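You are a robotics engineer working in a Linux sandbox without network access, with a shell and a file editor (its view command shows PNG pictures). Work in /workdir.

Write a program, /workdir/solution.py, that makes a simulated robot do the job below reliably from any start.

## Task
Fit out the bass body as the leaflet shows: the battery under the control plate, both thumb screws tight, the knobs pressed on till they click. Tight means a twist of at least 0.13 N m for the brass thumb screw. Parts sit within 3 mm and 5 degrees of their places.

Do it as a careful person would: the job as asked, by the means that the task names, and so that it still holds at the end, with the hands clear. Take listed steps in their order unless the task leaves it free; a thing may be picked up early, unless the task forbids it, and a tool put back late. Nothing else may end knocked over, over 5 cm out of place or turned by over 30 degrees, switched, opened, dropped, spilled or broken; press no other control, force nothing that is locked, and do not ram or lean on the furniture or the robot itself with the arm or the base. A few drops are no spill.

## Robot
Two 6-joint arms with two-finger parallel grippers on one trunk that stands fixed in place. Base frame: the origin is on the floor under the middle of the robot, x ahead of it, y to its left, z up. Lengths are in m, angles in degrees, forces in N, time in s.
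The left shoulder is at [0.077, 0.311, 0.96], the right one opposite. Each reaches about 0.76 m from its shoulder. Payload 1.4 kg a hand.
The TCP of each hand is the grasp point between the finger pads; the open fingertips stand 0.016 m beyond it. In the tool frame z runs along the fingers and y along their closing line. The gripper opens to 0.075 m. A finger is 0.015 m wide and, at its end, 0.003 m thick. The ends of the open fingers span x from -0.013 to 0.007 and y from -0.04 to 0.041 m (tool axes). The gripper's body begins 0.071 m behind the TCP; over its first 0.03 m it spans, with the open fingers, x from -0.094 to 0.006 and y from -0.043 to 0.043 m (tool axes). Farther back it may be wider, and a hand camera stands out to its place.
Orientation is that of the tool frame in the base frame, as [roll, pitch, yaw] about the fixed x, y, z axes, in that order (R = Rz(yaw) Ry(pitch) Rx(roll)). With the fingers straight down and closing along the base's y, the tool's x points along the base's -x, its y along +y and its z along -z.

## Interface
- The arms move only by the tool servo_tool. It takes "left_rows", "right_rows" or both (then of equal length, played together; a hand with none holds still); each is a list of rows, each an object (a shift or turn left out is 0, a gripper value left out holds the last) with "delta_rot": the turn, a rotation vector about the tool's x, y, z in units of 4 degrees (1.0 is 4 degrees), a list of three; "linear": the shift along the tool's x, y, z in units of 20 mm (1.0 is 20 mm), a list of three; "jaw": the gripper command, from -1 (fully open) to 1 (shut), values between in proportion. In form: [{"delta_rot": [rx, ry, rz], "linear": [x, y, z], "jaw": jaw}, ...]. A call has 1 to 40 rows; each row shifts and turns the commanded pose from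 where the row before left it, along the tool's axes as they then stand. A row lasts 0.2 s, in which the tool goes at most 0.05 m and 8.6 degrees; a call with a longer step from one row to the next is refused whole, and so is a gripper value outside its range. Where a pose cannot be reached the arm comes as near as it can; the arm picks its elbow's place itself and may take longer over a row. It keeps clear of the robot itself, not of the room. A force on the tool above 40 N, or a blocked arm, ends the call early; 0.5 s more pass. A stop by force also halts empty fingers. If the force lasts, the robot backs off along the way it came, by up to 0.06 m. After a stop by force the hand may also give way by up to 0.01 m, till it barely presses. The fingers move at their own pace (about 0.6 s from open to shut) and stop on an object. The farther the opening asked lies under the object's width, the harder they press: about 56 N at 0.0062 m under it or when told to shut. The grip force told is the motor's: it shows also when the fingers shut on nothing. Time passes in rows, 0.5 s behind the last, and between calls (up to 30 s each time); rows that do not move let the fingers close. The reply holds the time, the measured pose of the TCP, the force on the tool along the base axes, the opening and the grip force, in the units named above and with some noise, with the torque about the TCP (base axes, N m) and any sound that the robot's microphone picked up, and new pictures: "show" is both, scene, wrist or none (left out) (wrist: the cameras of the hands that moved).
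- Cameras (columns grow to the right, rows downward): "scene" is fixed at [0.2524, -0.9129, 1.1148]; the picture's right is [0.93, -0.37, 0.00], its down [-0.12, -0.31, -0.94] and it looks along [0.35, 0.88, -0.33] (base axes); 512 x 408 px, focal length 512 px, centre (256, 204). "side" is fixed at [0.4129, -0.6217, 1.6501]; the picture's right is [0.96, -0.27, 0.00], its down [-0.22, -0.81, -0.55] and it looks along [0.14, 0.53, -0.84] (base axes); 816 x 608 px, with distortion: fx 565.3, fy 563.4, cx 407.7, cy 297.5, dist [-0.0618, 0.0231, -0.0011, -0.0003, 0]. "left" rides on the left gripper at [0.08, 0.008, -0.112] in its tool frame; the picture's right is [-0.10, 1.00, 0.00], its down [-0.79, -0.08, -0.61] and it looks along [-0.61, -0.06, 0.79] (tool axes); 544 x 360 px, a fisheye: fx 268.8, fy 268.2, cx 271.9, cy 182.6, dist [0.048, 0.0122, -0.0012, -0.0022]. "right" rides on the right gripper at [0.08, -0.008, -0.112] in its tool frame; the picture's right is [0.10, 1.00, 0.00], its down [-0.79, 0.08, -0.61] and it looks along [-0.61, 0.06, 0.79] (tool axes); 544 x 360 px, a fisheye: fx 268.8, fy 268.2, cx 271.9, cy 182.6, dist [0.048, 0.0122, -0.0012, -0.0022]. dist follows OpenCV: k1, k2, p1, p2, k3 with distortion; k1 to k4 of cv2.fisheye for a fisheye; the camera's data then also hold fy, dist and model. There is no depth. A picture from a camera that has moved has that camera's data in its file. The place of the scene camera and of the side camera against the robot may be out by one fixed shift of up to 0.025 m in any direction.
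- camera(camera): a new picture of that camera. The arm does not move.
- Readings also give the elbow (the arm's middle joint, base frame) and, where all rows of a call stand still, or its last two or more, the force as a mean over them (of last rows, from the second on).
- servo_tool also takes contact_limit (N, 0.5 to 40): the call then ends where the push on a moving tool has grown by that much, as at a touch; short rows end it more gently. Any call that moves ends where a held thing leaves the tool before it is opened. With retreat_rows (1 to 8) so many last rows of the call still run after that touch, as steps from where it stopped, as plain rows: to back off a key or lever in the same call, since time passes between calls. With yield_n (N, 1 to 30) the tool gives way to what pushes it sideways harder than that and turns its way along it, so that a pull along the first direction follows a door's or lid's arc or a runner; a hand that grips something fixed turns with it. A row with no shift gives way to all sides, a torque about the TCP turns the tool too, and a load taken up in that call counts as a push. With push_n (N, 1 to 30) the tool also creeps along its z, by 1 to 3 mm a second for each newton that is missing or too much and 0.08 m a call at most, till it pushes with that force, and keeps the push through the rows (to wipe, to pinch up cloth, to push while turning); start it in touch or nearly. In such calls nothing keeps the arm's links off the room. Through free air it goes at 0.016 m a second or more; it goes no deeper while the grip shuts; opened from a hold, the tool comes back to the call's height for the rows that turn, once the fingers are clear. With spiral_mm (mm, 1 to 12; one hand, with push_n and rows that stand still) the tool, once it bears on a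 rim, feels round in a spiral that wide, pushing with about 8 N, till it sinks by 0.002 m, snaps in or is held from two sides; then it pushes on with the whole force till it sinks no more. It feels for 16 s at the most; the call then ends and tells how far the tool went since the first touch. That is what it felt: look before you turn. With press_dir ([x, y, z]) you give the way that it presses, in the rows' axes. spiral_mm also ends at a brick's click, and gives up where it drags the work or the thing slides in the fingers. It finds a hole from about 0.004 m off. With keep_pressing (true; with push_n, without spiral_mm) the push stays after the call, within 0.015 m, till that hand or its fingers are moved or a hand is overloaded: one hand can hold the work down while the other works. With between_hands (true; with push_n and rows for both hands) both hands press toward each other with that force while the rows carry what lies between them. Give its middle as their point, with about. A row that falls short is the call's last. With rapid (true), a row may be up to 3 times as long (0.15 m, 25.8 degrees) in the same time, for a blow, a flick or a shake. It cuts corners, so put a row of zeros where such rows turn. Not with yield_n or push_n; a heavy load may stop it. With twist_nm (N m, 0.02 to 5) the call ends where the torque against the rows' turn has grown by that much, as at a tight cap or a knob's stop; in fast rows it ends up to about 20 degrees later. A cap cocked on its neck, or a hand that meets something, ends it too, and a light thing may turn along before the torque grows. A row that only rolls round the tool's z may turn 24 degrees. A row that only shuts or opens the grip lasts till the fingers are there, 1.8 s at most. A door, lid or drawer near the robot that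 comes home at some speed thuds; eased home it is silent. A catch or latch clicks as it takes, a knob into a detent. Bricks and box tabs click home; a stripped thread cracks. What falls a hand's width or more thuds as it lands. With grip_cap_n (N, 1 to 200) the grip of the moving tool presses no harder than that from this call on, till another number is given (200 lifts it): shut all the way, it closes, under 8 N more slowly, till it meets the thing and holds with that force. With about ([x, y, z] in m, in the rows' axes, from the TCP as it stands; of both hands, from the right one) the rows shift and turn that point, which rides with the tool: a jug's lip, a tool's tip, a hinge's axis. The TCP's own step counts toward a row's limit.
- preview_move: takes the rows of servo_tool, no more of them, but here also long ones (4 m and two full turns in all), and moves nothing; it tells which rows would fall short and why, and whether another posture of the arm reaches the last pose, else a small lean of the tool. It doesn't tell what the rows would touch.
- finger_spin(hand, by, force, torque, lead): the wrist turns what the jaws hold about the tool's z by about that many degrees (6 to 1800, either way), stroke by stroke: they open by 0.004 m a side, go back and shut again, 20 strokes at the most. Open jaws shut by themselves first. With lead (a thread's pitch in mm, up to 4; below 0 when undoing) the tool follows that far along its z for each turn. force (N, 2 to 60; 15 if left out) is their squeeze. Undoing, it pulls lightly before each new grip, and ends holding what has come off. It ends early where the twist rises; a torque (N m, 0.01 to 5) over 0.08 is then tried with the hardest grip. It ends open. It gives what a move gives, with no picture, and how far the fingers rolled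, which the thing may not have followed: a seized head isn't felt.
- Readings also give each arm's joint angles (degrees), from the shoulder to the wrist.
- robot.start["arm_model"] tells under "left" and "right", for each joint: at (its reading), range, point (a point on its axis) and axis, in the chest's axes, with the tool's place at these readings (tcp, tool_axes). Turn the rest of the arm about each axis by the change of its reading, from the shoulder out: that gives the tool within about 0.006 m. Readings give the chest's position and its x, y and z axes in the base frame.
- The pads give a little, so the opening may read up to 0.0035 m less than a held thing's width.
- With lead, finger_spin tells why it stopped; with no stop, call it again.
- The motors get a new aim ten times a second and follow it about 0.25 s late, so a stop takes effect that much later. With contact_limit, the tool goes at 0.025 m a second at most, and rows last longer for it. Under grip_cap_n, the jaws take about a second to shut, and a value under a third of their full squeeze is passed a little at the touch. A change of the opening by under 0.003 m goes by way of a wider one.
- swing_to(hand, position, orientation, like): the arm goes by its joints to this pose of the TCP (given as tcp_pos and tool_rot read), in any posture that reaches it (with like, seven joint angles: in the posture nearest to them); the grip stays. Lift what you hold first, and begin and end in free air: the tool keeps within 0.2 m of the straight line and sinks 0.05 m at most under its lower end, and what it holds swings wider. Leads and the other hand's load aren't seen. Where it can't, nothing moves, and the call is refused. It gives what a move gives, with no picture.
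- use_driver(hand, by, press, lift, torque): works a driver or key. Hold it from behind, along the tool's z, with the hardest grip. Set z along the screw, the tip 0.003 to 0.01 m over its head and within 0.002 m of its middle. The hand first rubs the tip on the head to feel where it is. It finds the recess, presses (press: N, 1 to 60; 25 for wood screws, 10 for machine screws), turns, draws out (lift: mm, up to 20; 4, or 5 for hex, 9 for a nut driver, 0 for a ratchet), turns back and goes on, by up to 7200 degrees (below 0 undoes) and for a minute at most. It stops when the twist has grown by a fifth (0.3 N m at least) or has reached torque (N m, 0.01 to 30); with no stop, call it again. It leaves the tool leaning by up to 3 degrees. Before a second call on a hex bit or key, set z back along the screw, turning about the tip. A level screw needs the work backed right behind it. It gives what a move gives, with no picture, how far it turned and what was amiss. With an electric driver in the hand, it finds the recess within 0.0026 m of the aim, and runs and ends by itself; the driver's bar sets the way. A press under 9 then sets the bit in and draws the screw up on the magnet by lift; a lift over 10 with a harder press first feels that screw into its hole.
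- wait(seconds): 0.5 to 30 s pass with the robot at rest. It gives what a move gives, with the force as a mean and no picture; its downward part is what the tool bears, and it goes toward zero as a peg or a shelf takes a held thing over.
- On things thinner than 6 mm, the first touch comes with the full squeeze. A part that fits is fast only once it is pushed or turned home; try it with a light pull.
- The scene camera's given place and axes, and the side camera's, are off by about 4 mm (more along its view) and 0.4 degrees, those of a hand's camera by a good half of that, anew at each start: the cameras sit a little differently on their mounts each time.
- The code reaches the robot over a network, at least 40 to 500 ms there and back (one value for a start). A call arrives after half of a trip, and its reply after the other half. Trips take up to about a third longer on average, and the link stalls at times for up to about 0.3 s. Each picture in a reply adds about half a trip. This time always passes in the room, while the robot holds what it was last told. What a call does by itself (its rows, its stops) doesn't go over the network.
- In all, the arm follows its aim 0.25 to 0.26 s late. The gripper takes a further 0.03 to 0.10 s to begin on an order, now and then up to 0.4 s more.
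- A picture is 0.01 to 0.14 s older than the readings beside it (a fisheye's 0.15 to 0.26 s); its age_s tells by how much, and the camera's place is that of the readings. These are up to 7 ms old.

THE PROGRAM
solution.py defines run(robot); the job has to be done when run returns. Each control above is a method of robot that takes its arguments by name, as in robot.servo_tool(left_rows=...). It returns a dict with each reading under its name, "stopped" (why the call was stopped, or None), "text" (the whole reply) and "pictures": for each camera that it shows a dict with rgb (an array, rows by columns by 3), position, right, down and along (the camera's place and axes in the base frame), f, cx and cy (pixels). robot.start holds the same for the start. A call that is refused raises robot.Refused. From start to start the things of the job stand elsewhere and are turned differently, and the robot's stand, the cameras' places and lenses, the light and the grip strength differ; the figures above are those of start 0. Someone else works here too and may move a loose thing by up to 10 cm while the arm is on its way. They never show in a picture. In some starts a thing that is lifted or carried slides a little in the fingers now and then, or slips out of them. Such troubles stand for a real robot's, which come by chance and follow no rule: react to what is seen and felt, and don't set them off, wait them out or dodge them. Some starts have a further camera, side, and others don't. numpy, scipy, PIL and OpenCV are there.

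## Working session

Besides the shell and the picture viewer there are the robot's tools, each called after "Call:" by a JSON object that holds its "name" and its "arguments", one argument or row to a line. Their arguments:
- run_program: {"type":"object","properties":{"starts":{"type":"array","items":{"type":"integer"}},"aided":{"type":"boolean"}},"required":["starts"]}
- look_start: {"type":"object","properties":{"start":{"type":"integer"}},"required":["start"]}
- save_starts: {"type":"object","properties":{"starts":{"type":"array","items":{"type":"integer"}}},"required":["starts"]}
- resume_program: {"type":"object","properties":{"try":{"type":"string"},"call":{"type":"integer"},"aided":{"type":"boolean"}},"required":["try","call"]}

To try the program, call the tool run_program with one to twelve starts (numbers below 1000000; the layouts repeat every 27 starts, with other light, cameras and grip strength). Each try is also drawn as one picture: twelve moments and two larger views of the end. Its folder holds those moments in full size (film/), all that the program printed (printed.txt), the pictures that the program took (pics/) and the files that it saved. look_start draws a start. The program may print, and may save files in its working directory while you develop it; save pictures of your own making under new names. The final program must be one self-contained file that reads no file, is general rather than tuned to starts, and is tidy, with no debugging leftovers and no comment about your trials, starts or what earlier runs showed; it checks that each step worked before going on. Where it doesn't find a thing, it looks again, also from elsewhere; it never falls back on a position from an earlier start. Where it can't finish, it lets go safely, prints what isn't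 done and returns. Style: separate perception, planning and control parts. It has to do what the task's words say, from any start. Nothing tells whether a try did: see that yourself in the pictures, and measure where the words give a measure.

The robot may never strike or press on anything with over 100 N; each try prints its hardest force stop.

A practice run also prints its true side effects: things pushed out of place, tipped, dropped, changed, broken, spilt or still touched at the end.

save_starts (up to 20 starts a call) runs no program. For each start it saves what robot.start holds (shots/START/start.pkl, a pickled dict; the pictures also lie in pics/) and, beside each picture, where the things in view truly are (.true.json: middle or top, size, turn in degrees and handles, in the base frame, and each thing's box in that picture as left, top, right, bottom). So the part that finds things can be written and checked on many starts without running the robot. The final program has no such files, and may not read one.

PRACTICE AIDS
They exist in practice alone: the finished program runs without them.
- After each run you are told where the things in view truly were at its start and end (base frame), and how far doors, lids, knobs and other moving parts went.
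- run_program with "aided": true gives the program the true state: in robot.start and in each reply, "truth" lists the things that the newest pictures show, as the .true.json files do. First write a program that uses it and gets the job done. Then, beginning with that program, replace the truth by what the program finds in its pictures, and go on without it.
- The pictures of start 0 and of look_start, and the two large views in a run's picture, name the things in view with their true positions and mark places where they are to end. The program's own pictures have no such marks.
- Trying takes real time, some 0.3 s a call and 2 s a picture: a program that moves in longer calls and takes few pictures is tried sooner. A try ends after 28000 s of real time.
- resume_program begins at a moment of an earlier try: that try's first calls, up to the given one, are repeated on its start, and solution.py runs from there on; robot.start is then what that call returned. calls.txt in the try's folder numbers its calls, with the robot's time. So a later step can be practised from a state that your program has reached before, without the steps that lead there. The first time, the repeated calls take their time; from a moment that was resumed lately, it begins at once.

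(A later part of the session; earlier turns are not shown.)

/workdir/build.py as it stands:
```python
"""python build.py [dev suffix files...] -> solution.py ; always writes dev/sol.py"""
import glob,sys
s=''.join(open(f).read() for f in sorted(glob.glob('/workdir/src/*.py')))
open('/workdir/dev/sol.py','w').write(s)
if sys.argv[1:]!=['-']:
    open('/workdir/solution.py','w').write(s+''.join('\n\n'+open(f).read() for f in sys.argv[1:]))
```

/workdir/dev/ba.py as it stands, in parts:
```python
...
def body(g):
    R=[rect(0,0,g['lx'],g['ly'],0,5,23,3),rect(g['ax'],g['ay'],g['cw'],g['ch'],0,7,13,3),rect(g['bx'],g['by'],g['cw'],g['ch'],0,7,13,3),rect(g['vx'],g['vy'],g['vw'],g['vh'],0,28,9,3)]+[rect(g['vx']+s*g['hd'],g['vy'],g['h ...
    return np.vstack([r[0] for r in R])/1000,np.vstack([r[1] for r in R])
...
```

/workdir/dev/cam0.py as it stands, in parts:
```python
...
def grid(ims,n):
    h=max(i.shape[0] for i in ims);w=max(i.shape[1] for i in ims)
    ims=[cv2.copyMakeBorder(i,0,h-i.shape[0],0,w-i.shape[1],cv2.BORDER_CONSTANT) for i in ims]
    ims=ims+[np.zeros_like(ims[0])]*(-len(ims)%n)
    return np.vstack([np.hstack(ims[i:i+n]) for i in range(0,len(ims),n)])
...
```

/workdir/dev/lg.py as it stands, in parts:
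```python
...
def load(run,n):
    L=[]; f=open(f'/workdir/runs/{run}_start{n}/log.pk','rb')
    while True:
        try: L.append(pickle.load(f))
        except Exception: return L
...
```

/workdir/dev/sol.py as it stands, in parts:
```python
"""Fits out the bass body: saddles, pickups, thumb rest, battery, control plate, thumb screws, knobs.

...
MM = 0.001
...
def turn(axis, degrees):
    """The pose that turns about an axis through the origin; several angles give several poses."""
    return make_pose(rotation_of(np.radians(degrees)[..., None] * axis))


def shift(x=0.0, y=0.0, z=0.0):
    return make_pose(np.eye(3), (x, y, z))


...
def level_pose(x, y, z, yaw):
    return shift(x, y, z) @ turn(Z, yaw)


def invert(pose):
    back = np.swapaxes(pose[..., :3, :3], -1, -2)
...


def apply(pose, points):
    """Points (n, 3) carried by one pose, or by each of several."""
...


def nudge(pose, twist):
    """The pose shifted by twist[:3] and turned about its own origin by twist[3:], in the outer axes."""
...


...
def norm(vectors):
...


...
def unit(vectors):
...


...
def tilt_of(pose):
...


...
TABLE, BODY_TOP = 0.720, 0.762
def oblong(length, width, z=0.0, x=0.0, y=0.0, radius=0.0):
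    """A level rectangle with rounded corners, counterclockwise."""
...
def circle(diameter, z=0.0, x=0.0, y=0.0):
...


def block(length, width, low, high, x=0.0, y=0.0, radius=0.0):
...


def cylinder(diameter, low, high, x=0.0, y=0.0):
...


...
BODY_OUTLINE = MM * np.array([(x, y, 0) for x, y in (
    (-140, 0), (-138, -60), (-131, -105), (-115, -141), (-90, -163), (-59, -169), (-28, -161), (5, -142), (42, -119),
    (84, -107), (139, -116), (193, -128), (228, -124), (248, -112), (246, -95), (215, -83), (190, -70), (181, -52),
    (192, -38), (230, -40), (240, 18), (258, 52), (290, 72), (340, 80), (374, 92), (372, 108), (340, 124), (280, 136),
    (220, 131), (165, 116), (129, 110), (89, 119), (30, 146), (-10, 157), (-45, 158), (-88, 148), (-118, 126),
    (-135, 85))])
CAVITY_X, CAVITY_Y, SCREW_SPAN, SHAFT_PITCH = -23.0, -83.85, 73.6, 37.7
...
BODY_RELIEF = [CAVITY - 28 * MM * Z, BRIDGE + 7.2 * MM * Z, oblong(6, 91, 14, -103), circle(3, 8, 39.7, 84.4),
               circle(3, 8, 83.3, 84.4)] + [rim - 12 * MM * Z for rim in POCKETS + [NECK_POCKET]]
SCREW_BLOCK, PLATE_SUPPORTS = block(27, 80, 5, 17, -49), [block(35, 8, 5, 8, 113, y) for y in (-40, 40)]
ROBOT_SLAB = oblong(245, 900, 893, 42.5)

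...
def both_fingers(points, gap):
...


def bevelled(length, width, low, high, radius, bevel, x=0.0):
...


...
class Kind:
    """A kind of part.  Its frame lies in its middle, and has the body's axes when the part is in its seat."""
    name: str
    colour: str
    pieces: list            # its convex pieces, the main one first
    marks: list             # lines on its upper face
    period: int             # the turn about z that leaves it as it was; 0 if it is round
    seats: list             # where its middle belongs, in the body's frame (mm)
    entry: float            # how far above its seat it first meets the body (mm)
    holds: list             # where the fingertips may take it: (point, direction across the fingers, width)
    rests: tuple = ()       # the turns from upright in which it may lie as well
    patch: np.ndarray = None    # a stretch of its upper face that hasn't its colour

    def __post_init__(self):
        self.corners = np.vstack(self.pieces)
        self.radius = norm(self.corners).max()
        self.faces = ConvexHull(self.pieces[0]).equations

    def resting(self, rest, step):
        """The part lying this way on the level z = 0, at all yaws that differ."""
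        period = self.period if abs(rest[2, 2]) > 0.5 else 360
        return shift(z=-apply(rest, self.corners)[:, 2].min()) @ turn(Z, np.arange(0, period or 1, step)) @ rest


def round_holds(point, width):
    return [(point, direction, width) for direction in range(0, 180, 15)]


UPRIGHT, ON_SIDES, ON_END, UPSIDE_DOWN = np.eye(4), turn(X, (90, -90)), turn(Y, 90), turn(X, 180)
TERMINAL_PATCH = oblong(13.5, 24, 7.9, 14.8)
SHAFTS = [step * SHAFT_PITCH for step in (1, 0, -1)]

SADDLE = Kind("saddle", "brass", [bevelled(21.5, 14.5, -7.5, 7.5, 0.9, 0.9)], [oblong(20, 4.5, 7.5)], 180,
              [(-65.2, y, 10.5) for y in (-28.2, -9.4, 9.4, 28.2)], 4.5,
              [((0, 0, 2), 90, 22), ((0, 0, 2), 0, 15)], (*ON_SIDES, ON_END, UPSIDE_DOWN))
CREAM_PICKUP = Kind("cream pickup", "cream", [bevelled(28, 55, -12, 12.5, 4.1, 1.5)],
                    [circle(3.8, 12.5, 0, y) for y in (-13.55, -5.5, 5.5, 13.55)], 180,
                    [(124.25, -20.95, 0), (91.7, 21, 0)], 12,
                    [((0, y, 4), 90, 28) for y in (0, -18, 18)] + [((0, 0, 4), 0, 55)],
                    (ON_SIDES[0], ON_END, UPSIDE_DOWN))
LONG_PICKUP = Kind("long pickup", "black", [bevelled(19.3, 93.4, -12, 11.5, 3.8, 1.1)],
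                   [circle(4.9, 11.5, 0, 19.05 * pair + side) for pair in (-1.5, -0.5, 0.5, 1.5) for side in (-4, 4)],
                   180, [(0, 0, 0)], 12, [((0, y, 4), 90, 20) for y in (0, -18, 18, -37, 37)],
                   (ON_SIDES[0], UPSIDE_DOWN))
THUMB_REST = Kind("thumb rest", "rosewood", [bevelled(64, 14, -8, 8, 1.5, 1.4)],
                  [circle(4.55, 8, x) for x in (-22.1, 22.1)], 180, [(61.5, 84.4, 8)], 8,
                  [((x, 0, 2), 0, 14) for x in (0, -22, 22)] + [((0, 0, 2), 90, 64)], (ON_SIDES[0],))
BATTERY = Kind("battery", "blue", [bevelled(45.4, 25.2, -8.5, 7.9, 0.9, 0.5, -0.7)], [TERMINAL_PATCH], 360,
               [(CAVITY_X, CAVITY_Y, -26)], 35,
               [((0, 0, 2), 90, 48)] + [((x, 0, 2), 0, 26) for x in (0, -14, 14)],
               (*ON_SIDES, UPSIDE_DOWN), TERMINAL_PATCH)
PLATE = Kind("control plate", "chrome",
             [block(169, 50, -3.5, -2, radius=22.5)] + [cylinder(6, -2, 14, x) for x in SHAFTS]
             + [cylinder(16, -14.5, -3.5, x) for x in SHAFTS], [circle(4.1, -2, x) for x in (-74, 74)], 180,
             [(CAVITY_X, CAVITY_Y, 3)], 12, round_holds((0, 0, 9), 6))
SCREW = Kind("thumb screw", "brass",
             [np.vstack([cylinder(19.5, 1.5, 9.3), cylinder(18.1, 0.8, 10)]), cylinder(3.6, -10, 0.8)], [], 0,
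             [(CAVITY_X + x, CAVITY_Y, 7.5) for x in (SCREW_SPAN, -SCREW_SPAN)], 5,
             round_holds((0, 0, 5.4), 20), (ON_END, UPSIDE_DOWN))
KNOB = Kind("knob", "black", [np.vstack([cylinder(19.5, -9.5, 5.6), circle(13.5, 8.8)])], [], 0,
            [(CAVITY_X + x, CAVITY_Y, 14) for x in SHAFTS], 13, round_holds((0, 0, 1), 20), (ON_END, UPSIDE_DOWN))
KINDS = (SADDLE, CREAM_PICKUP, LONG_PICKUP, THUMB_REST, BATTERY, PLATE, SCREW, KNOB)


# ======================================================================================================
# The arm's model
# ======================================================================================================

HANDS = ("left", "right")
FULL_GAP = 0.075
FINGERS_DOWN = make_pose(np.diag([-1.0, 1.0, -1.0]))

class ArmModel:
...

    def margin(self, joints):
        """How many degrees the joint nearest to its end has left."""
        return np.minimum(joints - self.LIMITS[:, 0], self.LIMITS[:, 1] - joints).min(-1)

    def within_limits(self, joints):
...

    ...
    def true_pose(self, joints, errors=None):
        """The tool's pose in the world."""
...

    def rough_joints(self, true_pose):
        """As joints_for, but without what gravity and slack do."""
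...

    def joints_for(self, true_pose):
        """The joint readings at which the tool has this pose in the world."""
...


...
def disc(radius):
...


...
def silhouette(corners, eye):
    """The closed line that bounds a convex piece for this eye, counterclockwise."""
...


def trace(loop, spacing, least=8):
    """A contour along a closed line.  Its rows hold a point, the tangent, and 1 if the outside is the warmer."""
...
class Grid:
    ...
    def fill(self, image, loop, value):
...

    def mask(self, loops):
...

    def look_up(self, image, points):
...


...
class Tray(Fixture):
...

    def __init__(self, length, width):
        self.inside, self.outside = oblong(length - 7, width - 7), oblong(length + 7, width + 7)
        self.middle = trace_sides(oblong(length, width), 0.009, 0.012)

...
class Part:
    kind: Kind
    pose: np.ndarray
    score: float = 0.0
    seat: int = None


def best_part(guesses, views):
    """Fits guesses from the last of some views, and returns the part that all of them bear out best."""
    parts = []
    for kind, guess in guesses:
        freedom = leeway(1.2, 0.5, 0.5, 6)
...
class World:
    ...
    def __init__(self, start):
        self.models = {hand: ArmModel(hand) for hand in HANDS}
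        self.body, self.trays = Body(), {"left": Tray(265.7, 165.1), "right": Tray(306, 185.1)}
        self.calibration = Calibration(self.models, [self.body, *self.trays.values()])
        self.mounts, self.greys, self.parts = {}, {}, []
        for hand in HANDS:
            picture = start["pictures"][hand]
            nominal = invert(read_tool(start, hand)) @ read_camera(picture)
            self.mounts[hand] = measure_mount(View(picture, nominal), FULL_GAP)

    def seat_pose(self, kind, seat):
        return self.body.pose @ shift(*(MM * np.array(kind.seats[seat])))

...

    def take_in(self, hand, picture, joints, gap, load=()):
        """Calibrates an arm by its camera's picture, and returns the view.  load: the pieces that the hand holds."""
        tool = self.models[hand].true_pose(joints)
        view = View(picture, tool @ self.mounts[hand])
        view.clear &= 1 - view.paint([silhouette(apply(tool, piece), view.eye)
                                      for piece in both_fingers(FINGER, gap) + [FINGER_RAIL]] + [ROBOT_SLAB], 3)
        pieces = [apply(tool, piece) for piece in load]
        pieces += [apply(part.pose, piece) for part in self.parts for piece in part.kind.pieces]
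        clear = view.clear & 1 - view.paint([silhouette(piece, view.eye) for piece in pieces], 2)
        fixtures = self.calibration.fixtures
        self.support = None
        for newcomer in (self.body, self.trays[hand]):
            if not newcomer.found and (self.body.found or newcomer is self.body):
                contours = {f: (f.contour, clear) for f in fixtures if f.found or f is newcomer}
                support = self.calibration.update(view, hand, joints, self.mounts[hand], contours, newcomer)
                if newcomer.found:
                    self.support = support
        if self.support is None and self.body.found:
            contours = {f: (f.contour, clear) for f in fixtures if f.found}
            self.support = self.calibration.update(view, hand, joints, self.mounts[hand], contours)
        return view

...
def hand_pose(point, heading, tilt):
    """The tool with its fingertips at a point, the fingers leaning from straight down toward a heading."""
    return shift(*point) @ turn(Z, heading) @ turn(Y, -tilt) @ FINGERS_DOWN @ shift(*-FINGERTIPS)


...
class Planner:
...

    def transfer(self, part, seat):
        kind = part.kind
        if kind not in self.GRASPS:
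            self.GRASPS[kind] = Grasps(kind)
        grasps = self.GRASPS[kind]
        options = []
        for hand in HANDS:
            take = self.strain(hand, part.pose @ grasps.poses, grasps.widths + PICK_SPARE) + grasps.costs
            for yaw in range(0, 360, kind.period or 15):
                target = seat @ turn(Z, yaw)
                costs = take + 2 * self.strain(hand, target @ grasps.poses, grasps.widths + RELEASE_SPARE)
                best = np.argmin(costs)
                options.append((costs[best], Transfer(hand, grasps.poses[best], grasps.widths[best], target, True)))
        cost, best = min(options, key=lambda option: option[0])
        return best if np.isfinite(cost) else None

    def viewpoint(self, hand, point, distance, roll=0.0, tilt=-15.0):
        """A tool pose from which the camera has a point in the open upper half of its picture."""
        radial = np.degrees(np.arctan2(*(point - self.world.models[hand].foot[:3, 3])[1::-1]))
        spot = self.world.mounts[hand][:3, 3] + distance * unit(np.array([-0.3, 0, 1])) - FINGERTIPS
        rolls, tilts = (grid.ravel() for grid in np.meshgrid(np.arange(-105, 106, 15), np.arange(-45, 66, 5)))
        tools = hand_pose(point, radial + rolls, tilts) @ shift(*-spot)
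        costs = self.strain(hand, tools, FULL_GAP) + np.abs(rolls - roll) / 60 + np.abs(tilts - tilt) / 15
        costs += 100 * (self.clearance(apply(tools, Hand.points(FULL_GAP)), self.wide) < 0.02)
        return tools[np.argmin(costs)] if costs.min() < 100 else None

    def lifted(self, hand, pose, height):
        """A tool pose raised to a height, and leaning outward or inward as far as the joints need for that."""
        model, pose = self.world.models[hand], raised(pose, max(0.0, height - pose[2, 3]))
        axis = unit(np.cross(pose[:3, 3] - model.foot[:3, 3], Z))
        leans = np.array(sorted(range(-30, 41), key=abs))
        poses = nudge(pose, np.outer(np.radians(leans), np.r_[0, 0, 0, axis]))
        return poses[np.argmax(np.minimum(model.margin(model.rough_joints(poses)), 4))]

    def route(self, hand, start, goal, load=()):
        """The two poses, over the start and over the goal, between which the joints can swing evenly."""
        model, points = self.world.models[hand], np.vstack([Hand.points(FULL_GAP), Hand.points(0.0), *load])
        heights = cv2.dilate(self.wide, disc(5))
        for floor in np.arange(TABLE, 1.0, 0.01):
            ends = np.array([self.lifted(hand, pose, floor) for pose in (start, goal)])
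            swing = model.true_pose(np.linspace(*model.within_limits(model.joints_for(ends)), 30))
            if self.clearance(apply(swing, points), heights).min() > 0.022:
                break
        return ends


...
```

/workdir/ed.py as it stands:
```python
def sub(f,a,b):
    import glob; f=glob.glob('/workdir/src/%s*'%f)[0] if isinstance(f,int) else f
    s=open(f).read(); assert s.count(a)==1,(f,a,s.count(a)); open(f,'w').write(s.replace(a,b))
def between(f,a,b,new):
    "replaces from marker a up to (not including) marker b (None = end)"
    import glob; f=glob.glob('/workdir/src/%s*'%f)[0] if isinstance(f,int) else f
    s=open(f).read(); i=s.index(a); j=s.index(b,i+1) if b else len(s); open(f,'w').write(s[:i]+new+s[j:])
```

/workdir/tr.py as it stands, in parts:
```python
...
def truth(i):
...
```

View /workdir/v/a.png

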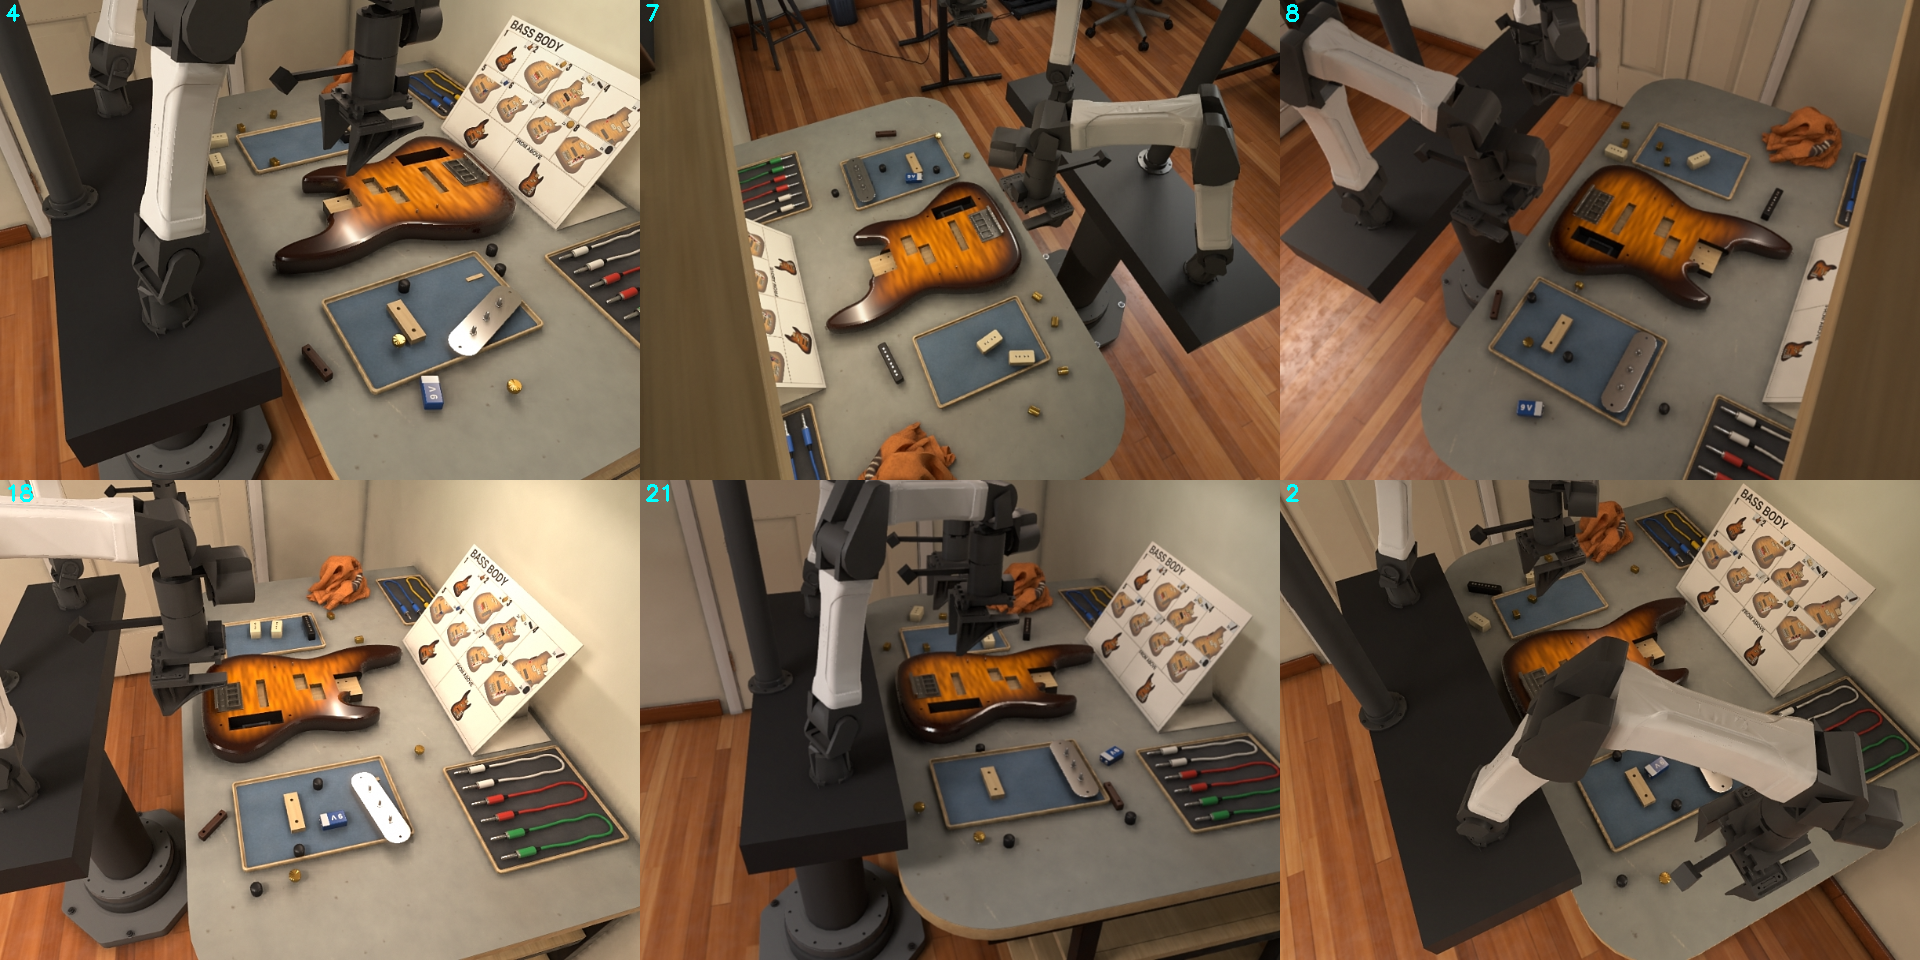

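```bash
cd /workdir && python - <<'E'
from ed import *
sub(17,'''    name: str
    colour: str
''','''    name: str
    side: str               # the hand on whose side such parts are laid out
    colour: str
''')
sub(17,"# how far above its seat it first meets the body (mm)","# how far above its seat it stands if it misses it (mm)")
for n,h in (('saddle','left'),('cream pickup','left'),('long pickup','left'),('thumb rest','right'),('battery','right'),('control plate','right'),('thumb screw','right'),('knob','right')):
    sub(17,f'Kind("{n}", ',f'Kind("{n}", "{h}", ')
between(17,'def round_holds','UPRIGHT, ON','')
sub(17,"round_holds((0, 0, 9), 6))","[((0, 0, 9), direction, 6) for direction in range(0, 180, 15)])")
sub(17,"round_holds((0, 0, 5.4), 20)","[((0, 0, 5.4), 0, 20)]")
sub(17,"round_holds((0, 0, 1), 20)","[((0, 0, 1), 0, 20)]")
sub(17,"-26)], 35,","-26)], 7,")
sub(17,"(CAVITY_X, CAVITY_Y, 3)], 12,","(CAVITY_X, CAVITY_Y, 3)], 11,")
between(45,'    def seat_pose','    def take_in','''    def loose(self, kind):
        return [part for part in self.parts if part.kind is kind and part.seat is None]

    def seated(self, kind):
        return [part for part in self.parts if part.kind is kind and part.seat is not None]

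    def free_seats(self, kind):
        return sorted(set(range(len(kind.seats))) - {part.seat for part in self.seated(kind)})

    def seat_pose(self, kind, seat):
        """Where a part belongs; the screws and the knobs go by the plate as it was last seen."""
        pose = self.body.pose @ shift(*(MM * np.array(kind.seats[seat])))
        for plate in self.seated(PLATE) if kind in (SCREW, KNOB) else ():
            pose = plate.pose @ invert(self.seat_pose(PLATE, 0)) @ pose
        return pose

    def table_part(self, loop):
        """A line given from the body's middle, which marks the middle of the work area, in the world."""
        return loop + (apply(self.body.pose, BODY_MIDDLE) * (1, 1, 0) + TABLE * Z)

    def heights(self, parts=()):
        """A map of the heights of the furniture, the body and these parts."""
        loops = []
        for tray in self.trays.values():
            loops += [apply(tray.pose, loop) for loop in tray.relief if tray.found]
        if self.body.found:
            loops += [apply(self.body.pose, loop) for loop in [BODY_OUTLINE] + BODY_RELIEF]
            loops += [self.table_part(loop) for loop in BACKDROP]
        heights = np.full(self.MAP.shape, TABLE if self.body.found else BODY_TOP + 0.02, np.float32)
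        for loop in loops + [ROBOT_SLAB + 0.008 * X]:
            self.MAP.fill(heights, loop, loop[0, 2])
        for part in parts:
            for piece in part.pieces:
                outline = silhouette(piece, piece[0] + 10 * Z)
                heights = np.maximum(heights, self.MAP.fill(np.zeros_like(heights), outline, piece[:, 2].max()))
        return heights

''')
sub(45,'''Tray(265.7, 165.1), "right": Tray(306, 185.1)}''','''Tray(265.7, 165.1), "right": Tray(306, 185.1, TRAY_BLOCKS)}''')
sub(45,'''self.parts = {}, {}, []
''','''self.parts = {}, {}, []
        self.bare = np.zeros(self.MAP.shape, bool)
''')
sub(35,'''    def __init__(self, length, width):
        self.inside, self.outside = oblong(length - 7, width - 7), oblong(length + 7, width + 7)
''','''    def __init__(self, length, width, blocks=()):
        self.inside, self.outside, self.blocks = oblong(length - 7, width - 7), oblong(length + 7, width + 7), blocks
        self.relief = [self.outside + self.RIM * Z, self.inside + self.FELT * Z, *blocks]
''')
between(15,'SCREW_BLOCK, PLATE','ROBOT_SLAB','''BODY_MIDDLE = MM * np.array([119, -5, 0])
TRAY_BLOCKS = [oblong(27, 80, 17, -49), oblong(35, 8, 8, 113, -40), oblong(35, 8, 8, 113, 40)]

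# From the table under the body's middle: the table's top, and the leaflet and the wall that stand behind it.
TABLE_TOP = oblong(650, 1200, 0, -15, radius=100)
BACKDROP = [oblong(300, 400, 250, 425), oblong(300, 1600, 500, 550)]
''')
sub(40,'''    seat: int = None

''','''    seat: int = None

    @property
    def pieces(self):
        return [apply(self.pose, piece) for piece in self.kind.pieces]

''')
E
cat > src/50_planning.py <<'E'


# ======================================================================================================
# Planning
# ======================================================================================================

FINGERTIPS = MM * np.array([-1.0, 0.0, 10.0])      # the point of the tool's frame that holds a part
PICK_SPARE, RELEASE_SPARE = 0.009, 0.006           # how much wider than the part the fingers must be able to open


def hand_pose(point, heading, tilt):
    """The tool with its fingertips at a point, the fingers leaning from straight down toward a heading."""
    return shift(*point) @ turn(Z, heading) @ turn(Y, -tilt) @ FINGERS_DOWN @ shift(*-FINGERTIPS)


def raised(pose, height):
    return shift(z=height) @ pose


def outline_points(loops, spacing):
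    return np.vstack([np.vstack([loop, trace(loop, spacing, 1)[:, :3]]) for loop in loops])


def combinations(*ranges):
    return (grid.ravel() for grid in np.meshgrid(*ranges))


def lowest(costs):
    return np.unravel_index(np.argmin(costs), costs.shape)


class Hand:
    """Points on the outside of the gripper, its camera and the wrist, in the tool's frame."""
    BACK = MM * np.array([(7.5, 22, -51), (7.5, 6.5, -13), (7.5, 2.5, 13), (5, 2.5, 16), (-7, 2.5, 16),
                          (-22, 3, -7), (-50, 6, -48), (-87, 10, -63)])
    FINGERS = np.vstack(both_fingers(outline_points([BACK, BACK * (1, 0, 1)], 0.009), 0))
    HOUSING = outline_points([oblong(108, 96, z, -44) for z in (-68, -105)] + [oblong(70, 12, -122, 45)]
                             + [oblong(28, 48, -114, 86), oblong(40, 48, -137, 97)]
                             + [oblong(72, 72, z, -44) for z in (-150, -200, -250)], 0.02)
    POINTS = np.vstack([FINGERS, HOUSING])
    SPREAD = np.outer(np.repeat([0.5, -0.5, 0], [len(FINGERS) // 2] * 2 + [len(HOUSING)]), Y)

    @classmethod
    def points(cls, gaps):
        return cls.POINTS + np.multiply.outer(gaps, cls.SPREAD)


class Grasps:
    """The ways to hold a kind of part, each with a width and a cost.  poses[way, twin] is the tool's pose in the
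    part's frame; the twins of one way are alike by the part's symmetry."""

    def __init__(self, kind):
        table = [(hand_pose(MM * np.array(point), heading + side, tilt) @ shift(z=-back * MM), width * MM,
                  0.25 * back + norm(np.array(point[:2])) / 15 + abs(tilt) / 60)
                 for point, heading, width in kind.holds for side in range(0, kind.period or 180, 180)
                 for back in (0, 2, 4) for tilt in (range(-174, 181, 6) if kind.rests else range(-42, 55, 6))]
        poses, self.widths, self.costs = (np.array(column) for column in zip(*table))
        self.poses = turn(Z, np.arange(0, 360, kind.period or 10)) @ poses[:, None]


GRASPS = {kind: Grasps(kind) for kind in KINDS}


@dataclass
class Transfer:
    """One hand takes a part by a grasp and brings it to a target pose: a seat, or a place to take it anew."""
    hand: str
    grasp: np.ndarray
    width: float
    target: np.ndarray
    seat: int = None


class Planner:
    """Chooses poses and routes for the hands among all that is known, but for one part."""

    REGRASP_COST, FAIR_COST, LEAST_CLEARANCE = 2.5, 5.0, 1.4 * MM

    def __init__(self, world, without=None):
        self.world = world
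        self.heights = world.heights([part for part in world.parts if part is not without])
        self.tight, self.wide = cv2.dilate(self.heights, disc(1)), cv2.dilate(self.heights, disc(4))

    def clearance(self, points, heights):
        return (points[..., 2] - World.MAP.look_up(heights, points)).min(-1)

    def strain(self, hand, tools, gaps):
        """What each tool pose costs for being near a joint's end, an obstacle or a pose at which something went
        wrong; infinite where it can't be had."""
        model = self.world.models[hand]
        margins = model.margin(model.rough_joints(tools))
        costs = np.where(margins > 2, 3 * np.maximum(1 - margins / 20, 0) ** 2, np.inf)
        able = np.isfinite(costs)
        points = apply(tools[able], Hand.points(np.broadcast_to(gaps, able.shape)[able]))
        costs[able] += np.where(self.clearance(points, self.tight) < self.LEAST_CLEARANCE, np.inf,
                                self.clearance(points, self.wide) < self.LEAST_CLEARANCE)
        for pose in self.world.mishaps:
            offsets = norm((tools - pose).swapaxes(-1, -2))
            costs += 2 * np.exp(-norm(offsets / (0.5, 0.5, 0.5, 0.06)) ** 2)
        return costs

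    def opening(self, hand, tool, width):
        """A generous gap for the fingers around a part, as far as there is room."""
        gaps = np.minimum(width + np.array([0.024, 0.018, 0.013, PICK_SPARE, RELEASE_SPARE]), FULL_GAP)
        costs = self.strain(hand, np.tile(tool, (len(gaps), 1, 1)), gaps) + (0, 0.2, 0.6, 1.5, 3)
        return gaps[np.argmin(costs) if np.isfinite(costs.min()) else -1]

    def grasp_costs(self, kind, pose, spare):
        """For a part at a pose: the strain of each grasp, by hand, way and twin."""
        grasps = GRASPS[kind]
        return np.array([self.strain(hand, pose @ grasps.poses, grasps.widths[:, None] + spare) for hand in HANDS])

    def free_spots(self, kind):
        """Roomy points of bare, level ground at several distances from each arm and between the arms, and a map of
        the room there is at each cell."""
        on_body = np.abs(self.heights - BODY_TOP) < MM
        level = cv2.morphologyEx(self.heights, cv2.MORPH_GRADIENT, disc(1)) < MM
        room = World.MAP.cell * cv2.distanceTransform(np.uint8(level & (self.world.bare | on_body)), cv2.DIST_L2, 5)
        merit = np.minimum(room, kind.radius + 0.035) - (room < 0.018)
        spans = [norm(World.MAP.xy - model.foot[:2, 3]) for model in self.world.models.values()]
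        merits = [merit - on_body - 0.7 * np.abs(span - wanted) - 0.02 * np.abs(World.MAP.xy[..., 1])
                  for span in spans for wanted in (0.3, 0.38, 0.46, 0.54, 0.6)]
        merits += [merit - 0.1 * sum(np.abs(span - wanted) for span in spans) for wanted in (0.4, 0.55)]
        cells = sorted({lowest(-merit) for merit in merits})
        return [np.r_[World.MAP.xy[cell], self.heights[cell]] for cell in cells], room

    def resting_places(self, kind, rests, step=20):
        spots, room = self.free_spots(kind)
        footprint = np.vstack([kind.corners * share for share in (0.3, 0.65, 1.0)])
        poses = [shift(*spot) @ pose for spot in spots for rest in rests for pose in kind.resting(rest, step)]
        return [pose for pose in poses if World.MAP.look_up(room, apply(pose, footprint)).min() > 0.008]

    def transfer(self, part):
        """The first transfer of the cheapest chain that brings a part to a free seat, or None if there is no chain."""
        kind, grasps, seats = part.kind, GRASPS[part.kind], self.world.free_seats(part.kind)
        take = self.grasp_costs(kind, part.pose, PICK_SPARE)
        targets = [self.world.seat_pose(kind, seat) for seat in seats]
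        put = [2 * self.grasp_costs(kind, target, RELEASE_SPARE).min(2) for target in targets]
        for rests, good_enough in (((), self.FAIR_COST), ((UPRIGHT,), 3 * self.FAIR_COST), (kind.rests, np.inf)):
            for place in self.resting_places(kind, rests) if np.isfinite(take.min()) else ():
                tippy = kind is SCREW and tilt_of(place) < 1
                targets.append(place)
                put.append(self.grasp_costs(kind, place, PICK_SPARE).min(2) + 2 * tippy + (place[2, 3] > BODY_TOP))
            arrive = onward = np.array(put)
            for regrasps in range(4):
                carry = grasps.costs + onward[:None if regrasps else len(seats)].min(0)
                if regrasps < 3:
                    again = self.REGRASP_COST + (arrive + carry).min((1, 2), keepdims=True)
                    onward = np.concatenate([arrive[:len(seats)], (arrive + again)[len(seats):]])
            totals = take + carry[..., None]
            self.cost = totals.min()
            if totals.min() < good_enough:
                hand, way, twin = lowest(totals)
                best = np.argmin(onward[:, hand, way])
                end_twin = np.argmin(self.grasp_costs(kind, targets[best], RELEASE_SPARE)[hand, way])
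                target = targets[best] @ grasps.poses[way, end_twin] @ invert(grasps.poses[way, twin])
                return Transfer(HANDS[hand], grasps.poses[way, twin], grasps.widths[way], target,
                                seats[best] if best < len(seats) else None)
        return None

    def viewpoint(self, hand, point, distance, roll=0.0, tilt=-15.0):
        """A tool pose from which the camera has a point in the open upper half of its picture."""
        spot = self.world.mounts[hand][:3, 3] + distance * unit(np.array([-0.3, 0, 1])) - FINGERTIPS
        rolls, tilts = combinations(np.arange(-105, 106, 15), np.arange(-45, 66, 5))
        tools = hand_pose(point, self.world.models[hand].bearing(point) + rolls, tilts) @ shift(*-spot)
        costs = self.strain(hand, tools, FULL_GAP) + np.abs(rolls - roll) / 60 + np.abs(tilts - tilt) / 15
        costs += 100 * (self.clearance(apply(tools, Hand.points(FULL_GAP)), self.wide) < 0.02)
        return tools[np.argmin(costs)] if costs.min() < 100 else None

    def lifted(self, hand, pose, height):
        """A tool pose raised to a height, and leaning outward or inward as far as the joints need for that."""
        model, pose = self.world.models[hand], raised(pose, max(0.0, height - pose[2, 3]))
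        axis = unit(np.cross(pose[:3, 3] - model.foot[:3, 3], Z))
        leans = np.array(sorted(range(-30, 41), key=abs))
        poses = nudge(pose, np.outer(np.radians(leans), np.r_[0, 0, 0, axis]))
        return poses[np.argmax(np.minimum(model.margin(model.rough_joints(poses)), 4))]

    def route(self, hand, start, goal, load=()):
        """The two poses, over the start and over the goal, between which the joints can swing evenly."""
        model, points = self.world.models[hand], np.vstack([Hand.points(FULL_GAP), Hand.points(0.0), *load])
        heights = cv2.dilate(self.wide, disc(5))
        for floor in np.arange(TABLE, 1.0, 0.01):
            ends = np.array([self.lifted(hand, pose, floor) for pose in (start, goal)])
            swing = model.true_pose(np.linspace(*model.within_limits(model.joints_for(ends)), 30))
            if self.clearance(apply(swing, points), heights).min() > 0.022:
                break
        return ends
E
python - <<'E'
from ed import *
sub(20,'''    def margin(self''','''    def bearing(self, point):
        """The direction from the arm's foot to a point."""
        return np.degrees(np.arctan2(*(point - self.foot[:3, 3])[1::-1]))

    def margin(self''')
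sub(45,"self.mounts, self.greys, self.parts = {}, {}, []","self.mounts, self.greys, self.parts, self.mishaps = {}, {}, [], []")
E
cat > dev/tplan.py <<'E'
from fing import *; import sys,time; sys.path.insert(0,'..'); from tr import truth
cv2.setNumThreads(1)
NAME={'saddle':SADDLE,'cream':CREAM_PICKUP,'long':LONG_PICKUP,'rest':THUMB_REST,'battery':BATTERY,'plate':PLATE,'screw':SCREW,'knob':KNOB}
def world(n):
    W=World(pickle.load(open(f'../shots/{n}/start.pkl','rb'))); T=truth(n); b=[t for t in T if 'body' in t['name']][0]
    B=level_pose(*b['centre'],b['yaw'])@shift(*-BODY_MIDDLE); W.body.place[:]=*B[:2,3],b['yaw']; W.body.found=True
    for h,o in (('left',(-.054,.282)),('right',(-.053,-.299))): W.trays[h].place[:2]=np.add(b['centre'][:2],o)
    W.bare=(W.MAP.mask([W.table_part(TABLE_TOP*.93)])>0)&~(W.MAP.mask([apply(t.pose,t.outside) for t in W.trays.values()])>0)
    for t in T:
        for k in NAME:
            if k in t['name']: W.parts.append(Part(NAME[k],level_pose(*t['centre'],t['yaw'])@turn(Y,t['tilt'] if k=='screw' else 0)))
    return W
def desc(W,h,T):
    m=W.models[h]; J=m.rough_joints(T); return 'r%.2f t%d j6:%d m%d'%(norm((T-m.foot)[:2,3]),(180-tilt_of(T))*np.sign(-T[2,0]),J[5],m.margin(J))
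if __name__=='__main__':
  for n in eval(sys.argv[1]):
    W=world(n); t0=time.time(); out=[]
    for kind in KINDS:
        for part in sorted(W.loose(kind),key=lambda p:-norm((p.pose-W.models[kind.side].foot)[:2,3])):
            s=[]
            for k in range(5):
                P=Planner(W,part); tr=P.transfer(part)
                if not tr:
                    can=np.isfinite(P.grasp_costs(kind,part.pose,PICK_SPARE).min()); d=(part.pose-W.models[kind.side].foot)[:3,3]*(1,1,0)
                    s.append('NOSEAT' if can else 'NOGRASP r%.3f'%norm(d))
                    if can: break
                    if hasattr(P,'pull'):
                        pl=Planner(W).pull(part); s.append('pull '+(desc(W,pl.hand,pl.tool)+' g%d'%(pl.gap*1000) if pl else 'NONE'))
                    part.pose=shift(*(unit(d)*.06*np.sign(.4-norm(d))))@part.pose@turn(Z,40); continue
                s.append('%s %.1f [%s > %s]'%(tr.hand[0],P.cost,desc(W,tr.hand,part.pose@tr.grasp),desc(W,tr.hand,tr.target@tr.grasp)) if len(sys.argv)>2 else '%s%.0f'%(tr.hand[0],P.cost)); part.pose=tr.target
                if tr.seat is not None: break
            part.seat=tr.seat if tr and tr.seat is not None else W.free_seats(kind)[0]; part.pose=W.seat_pose(kind,part.seat)
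            if len(s)>1 or not tr or P.cost>5 or len(sys.argv)>2: out.append([k for k in NAME if NAME[k] is kind][0]+':'+','.join(s))
    print(n,'%.0fs'%(time.time()-t0),(' ' if len(sys.argv)<3 else '\n').join(out),flush=True)
E
python build.py - && cd dev && export OMP_NUM_THREADS=1 OPENBLAS_NUM_THREADS=1 && (python tplan.py 'range(0,14)' > /tmp/a.txt 2>&1 & python tplan.py 'range(14,27)' > /tmp/b.txt 2>&1; wait; cat /tmp/a.txt /tmp/b.txt | head -c 7000)
```

```text
0 25s saddle:l5,l1 cream:NOSEAT cream:NOSEAT long:NOGRASP r0.579,l4 rest:r4,r2 battery:NOSEAT screw:r6,r1
1 18s cream:l8,r2 cream:l8,r3 battery:NOSEAT screw:NOSEAT
2 10s saddle:l5,r1 cream:l8,r2 battery:NOSEAT
3 9s saddle:l6,l3 saddle:l6,l3 cream:l7,l3 battery:NOSEAT
4 48s saddle:NOSEAT saddle:NOSEAT saddle:NOSEAT saddle:NOSEAT cream:l7,r4 cream:NOSEAT long:NOSEAT battery:NOSEAT screw:r12,l9 knob:r6,l3
5 14s saddle:l4,r1 cream:l6,l2 cream:NOSEAT long:l4,l1 battery:NOSEAT
6 23s cream:l6,l3 cream:NOSEAT long:l8,l1 battery:NOSEAT screw:NOSEAT
7 18s cream:NOSEAT cream:NOSEAT long:NOGRASP r0.695,l5,r2 battery:NOSEAT
8 28s cream:NOSEAT cream:NOSEAT long:NOGRASP r0.721,l14,r6 battery:NOSEAT screw:r5,r1
9 11s saddle:l5 cream:l8,r3 cream:r7,r4 battery:NOSEAT
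10 13s saddle:l6,l1 cream:l6 cream:l11,r6 long:l4,l1 battery:NOSEAT
11 14s saddle:l5,l1 cream:NOGRASP r0.650,l10,l7 cream:NOSEAT battery:NOSEAT
12 12s saddle:l5,r1 cream:NOSEAT battery:NOSEAT
13 13s cream:l5,l2 cream:NOSEAT long:NOGRASP r0.549,l1 rest:r3,l0 battery:NOSEAT
14 13s cream:l7,r2 cream:l8,r6 long:NOGRASP r0.662,l4,r1 battery:NOSEAT
15 15s saddle:l5,l1 cream:l9,r4 cream:NOSEAT long:NOGRASP r0.689,NOGRASP r0.629,l6,r1 battery:NOSEAT
16 22s saddle:l5,l1 cream:NOSEAT battery:NOSEAT screw:NOSEAT
17 13s saddle:l5,r1 cream:l4,l1 cream:NOSEAT battery:NOSEAT
18 19s saddle:NOGRASP r0.733,l8,r1 saddle:NOGRASP r0.672,NOGRASP r0.612,l1 cream:NOSEAT cream:NOSEAT long:NOGRASP r0.597,l5,r2 battery:NOSEAT screw:NOGRASP r0.724,r1
19 15s saddle:l5,l1 saddle:l6,l3 cream:l4,r1 cream:l5,r2 long:l4,r1 rest:r3,r0 battery:NOSEAT
20 10s saddle:l8,l3 cream:l4,l1 battery:NOSEAT
21 8s saddle:l6,l3 battery:NOSEAT
22 18s saddle:NOGRASP r0.688,l5,r1 saddle:l4,r1 cream:NOSEAT cream:NOSEAT long:l4,r1 rest:r7 battery:NOSEAT
23 15s cream:l10,r5 cream:NOSEAT long:l4,r2 battery:NOSEAT
24 11s saddle:l4,l1 cream:NOSEAT battery:NOSEAT
25 11s cream:l6 cream:NOSEAT battery:NOSEAT
26 16s saddle:l6,l1 saddle:l6,r3 cream:l9,r4 cream:NOSEAT long:l6,r1 battery:NOSEAT
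```

```bash
cd /workdir && python - <<'E'
from ed import *
sub(17,'''    holds: list             # where the fingertips may take it: (point, direction across the fingers, width)
''','''    holds: list             # where the fingers may take it: (point, direction across the fingers, width)
    hold_height: float      # how far above such a point the fingertips then are (mm)
''')
between(17,'SADDLE = Kind','KINDS =','''SADDLE = Kind(
    "saddle", "left", "brass", [bevelled(21.5, 14.5, -7.5, 7.5, 0.9, 0.9)], marks=[oblong(20, 4.5, 7.5)], period=180,
    seats=[(-65.2, y, 10.5) for y in (-28.2, -9.4, 9.4, 28.2)], entry=4.5,
    holds=[((0, 0, 0), 90, 22), ((0, 0, 0), 0, 15)], hold_height=7.4, rests=(*ON_SIDES, ON_END, UPSIDE_DOWN))
CREAM_PICKUP = Kind(
    "cream pickup", "left", "cream", [bevelled(28, 55, -12, 12.5, 4.1, 1.5)],
    marks=[circle(3.8, 12.5, 0, y) for y in (-13.55, -5.5, 5.5, 13.55)], period=180,
    seats=[(124.25, -20.95, 0), (91.7, 21, 0)], entry=12,
    holds=[((0, y, 0), 90, 28) for y in (0, -16, 16)] + [((x, 0, 0), 0, 55) for x in (0, -6, 6)], hold_height=10.8,
    rests=(ON_SIDES[0], ON_END, UPSIDE_DOWN))
LONG_PICKUP = Kind(
    "long pickup", "left", "black", [bevelled(19.3, 93.4, -12, 11.5, 3.8, 1.1)],
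    marks=[circle(4.9, 11.5, 0, 19.05 * pair + side) for pair in (-1.5, -0.5, 0.5, 1.5) for side in (-4, 4)],
    period=180, seats=[(0, 0, 0)], entry=12,
    holds=[((0, y, 0), 90, 20) for y in (0, -18, 18, -36, 36)], hold_height=10.8, rests=(ON_END, UPSIDE_DOWN))
THUMB_REST = Kind(
    "thumb rest", "right", "rosewood", [bevelled(64, 14, -8, 8, 1.5, 1.4)],
    marks=[circle(4.55, 8, x) for x in (-22.1, 22.1)], period=180, seats=[(61.5, 84.4, 8)], entry=9,
    holds=[((x, 0, 0), 0, 14) for x in (0, -22, 22)] + [((0, 0, 0), 90, 64)], hold_height=4, rests=(ON_SIDES[0],))
BATTERY = Kind(
    "battery", "right", "blue", [bevelled(45.4, 25.2, -8.5, 7.9, 0.9, 0.5, -0.7)], marks=[TERMINAL_PATCH], period=360,
    seats=[(CAVITY_X, CAVITY_Y, -26)], entry=7,
    holds=[((0, y, 0), 90, 48) for y in (0, -5, 5)] + [((x, 0, 0), 0, 26) for x in (0, -14, 14)], hold_height=7,
    rests=(*ON_SIDES, UPSIDE_DOWN), patch=TERMINAL_PATCH)
PLATE = Kind(
    "control plate", "right", "chrome", [block(169, 50, -3.5, -2, radius=22.5)]
    + [cylinder(6, -2, 14, x) for x in SHAFTS] + [cylinder(16, -14.5, -3.5, x) for x in SHAFTS],
    marks=[circle(4.1, -2, x) for x in (-74, 74)], period=180, seats=[(CAVITY_X, CAVITY_Y, 3)], entry=11,
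    holds=[((0, 0, 0), direction, 6) for direction in range(0, 180, 15)], hold_height=12)
SCREW = Kind(
    "thumb screw", "right", "brass",
    [np.vstack([cylinder(19.5, 1.5, 9.3), cylinder(18.1, 0.8, 10)]), cylinder(3.6, -10, 0.8)], marks=[], period=0,
    seats=[(CAVITY_X + x, CAVITY_Y, 7.5) for x in (SCREW_SPAN, -SCREW_SPAN)], entry=4.5,
    holds=[((0, 0, 5.4), 0, 20)], hold_height=2.5, rests=(ON_END, UPSIDE_DOWN))
KNOB = Kind(
    "knob", "right", "black", [np.vstack([cylinder(19.5, -9.5, 5.6), circle(13.5, 8.8)])], marks=[], period=0,
    seats=[(CAVITY_X + x, CAVITY_Y, 14) for x in SHAFTS], entry=13,
    holds=[((0, 0, 0), 0, 20)], hold_height=3, rests=(ON_END, UPSIDE_DOWN))
''')
sub(50,"[-1.0, 0.0, 10.0])      #","[0.0, 0.0, 8.0])        #")
between(50,"        table = [(hand_pose","        poses, self.widths",'''        table = [(shift(*(MM * np.array(point))) @ turn(Z, heading + side) @ turn(Y, face)
                  @ hand_pose((kind.hold_height + higher) * MM * Z, 0, tilt),
                  width * MM, 0.3 * higher + norm(np.array(point[:2])) / 15 + abs(tilt) / 60 + bool(face))
                 for point, heading, width in kind.holds for side in range(0, kind.period or 180, 180)
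                 for face in range(0, 360 if kind.rests else 1, 90) for higher in (0, 2) for tilt in range(-42, 55, 6)]
''')
between(50,"    def transfer(self","    def viewpoint",'''    def transfer(self, part, seat):
        """The first transfer of the cheapest chain that brings a part to a seat, or None if there is no chain."""
        kind, grasps, targets = part.kind, GRASPS[part.kind], [self.world.seat_pose(part.kind, seat)]
        take = self.grasp_costs(kind, part.pose, PICK_SPARE)
        put = [2 * self.grasp_costs(kind, targets[0], RELEASE_SPARE).min(2)]
        if not np.isfinite(take.min() + put[0].min()):
            return None
        for rests, good_enough in (((), 1.5), ((UPRIGHT,), 12), (kind.rests, np.inf)):
            for place in self.resting_places(kind, rests):
                risk = 2 * (kind is SCREW and tilt_of(place) < 1) + (place[2, 3] > BODY_TOP)
                targets.append(place)
                put.append(self.grasp_costs(kind, place, PICK_SPARE).min(2) + risk)
            onward = self.chain_costs(np.array(put), grasps.costs)
            totals = take + onward.min(0)[..., None]
            self.cost = totals.min()
            if totals.min() < onward[0].min() + self.REGRASP_COST + good_enough:
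                hand, way, twin = lowest(totals)
                best = np.argmin(onward[:, hand, way])
                end_twin = np.argmin(self.grasp_costs(kind, targets[best], RELEASE_SPARE)[hand, way])
                target = targets[best] @ grasps.poses[way, end_twin] @ invert(grasps.poses[way, twin])
                return Transfer(HANDS[hand], grasps.poses[way, twin], grasps.widths[way], target, None if best else seat)
        return None

    def chain_costs(self, put, holding):
        """By target, hand and way: what it costs to put a part there and to bring it on to the first target."""
        onward = put + holding
        onward[1:] = np.inf
        for _ in range(4):
            again = self.REGRASP_COST + (put + onward.min(0)).min((1, 2), keepdims=True)
            onward[1:] = (put + holding + again)[1:]
        return onward

''')
between(45,"    def free_seats","    def seat_pose",'''    def free_seats(self, kind):
        """The farthest comes first, since the fingers lean over the nearer ones."""
        free = set(range(len(kind.seats))) - {part.seat for part in self.seated(kind)}
        return sorted(free, key=lambda seat: -self.models[kind.side].span(self.seat_pose(kind, seat)[:3, 3]))

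''')
sub(20,'''    def margin(self''','''    def span(self, points):
        """The level distance from the arm's foot to points."""
        return norm(points[..., :2] - self.foot[:2, 3])

    def margin(self''')
sub(50,"norm(World.MAP.xy - model.foot[:2, 3])","model.span(World.MAP.xy)")
sub('dev/tplan.py',"P.transfer(part)","P.transfer(part,W.free_seats(kind)[0])")
E
cat > plan.sh <<'E'
cd /workdir; python build.py - && cd dev && export OMP_NUM_THREADS=1 OPENBLAS_NUM_THREADS=1 && (python tplan.py 'range(0,12)' > /tmp/a.txt 2>&1 & python tplan.py 'range(12,27)' > /tmp/b.txt 2>&1; wait; cat /tmp/a.txt /tmp/b.txt | grep -E "${1:-.}" | head -c 6000)
E
sh plan.sh
```

```text
0 10s long:NOGRASP r0.579,l0 rest:r4,r2 battery:r5,r3 screw:r6,r1
1 4s battery:r5,r3 screw:NOGRASP r0.335,NOGRASP r0.395,NOGRASP r0.455,NOGRASP r0.395,NOGRASP r0.455
2 3s cream:l4,l0
3 4s cream:l4,l0 battery:r5,r3
4 2s saddle:l5,r2 saddle:NOSEAT saddle:NOSEAT saddle:NOSEAT long:NOSEAT battery:NOSEAT screw:NOSEAT knob:r4,l1
5 3s battery:r5,r3
6 4s battery:r6,r3 screw:NOGRASP r0.519,NOGRASP r0.459,NOGRASP r0.399,NOGRASP r0.459,NOGRASP r0.399
7 3s cream:l3,r1 long:NOGRASP r0.695,l1
8 10s long:NOGRASP r0.721,l8,r0 battery:r7 screw:r5,r1
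9 2s 
10 2s 
11 4s battery:r5,r3
12 2s 
13 2s long:NOGRASP r0.549,l0 rest:r3,l0
14 3s cream:l4,r1 long:NOGRASP r0.662,l1
15 2s long:NOGRASP r0.689,NOGRASP r0.629,l1 battery:r6
16 2s screw:NOGRASP r0.334,NOGRASP r0.394,NOGRASP r0.454,NOGRASP r0.394,NOGRASP r0.454
17 3s battery:r7,r3
18 2s saddle:NOGRASP r0.733,l5 saddle:NOGRASP r0.672,NOGRASP r0.612,l5,r2 long:NOGRASP r0.597,l0 screw:NOGRASP r0.724,r1
19 5s saddle:l5,l2 rest:r3,r0 battery:r6,r3
20 2s saddle:l6,l2 knob:NOGRASP r0.155,r0
21 2s saddle:l5,l2 battery:r5
22 4s saddle:NOGRASP r0.688,l1 saddle:l5,r2 cream:l5,r1 rest:r8
23 3s cream:l4,r1
24 4s battery:r6,r3
25 2s 
26 3s saddle:l5,r2
```

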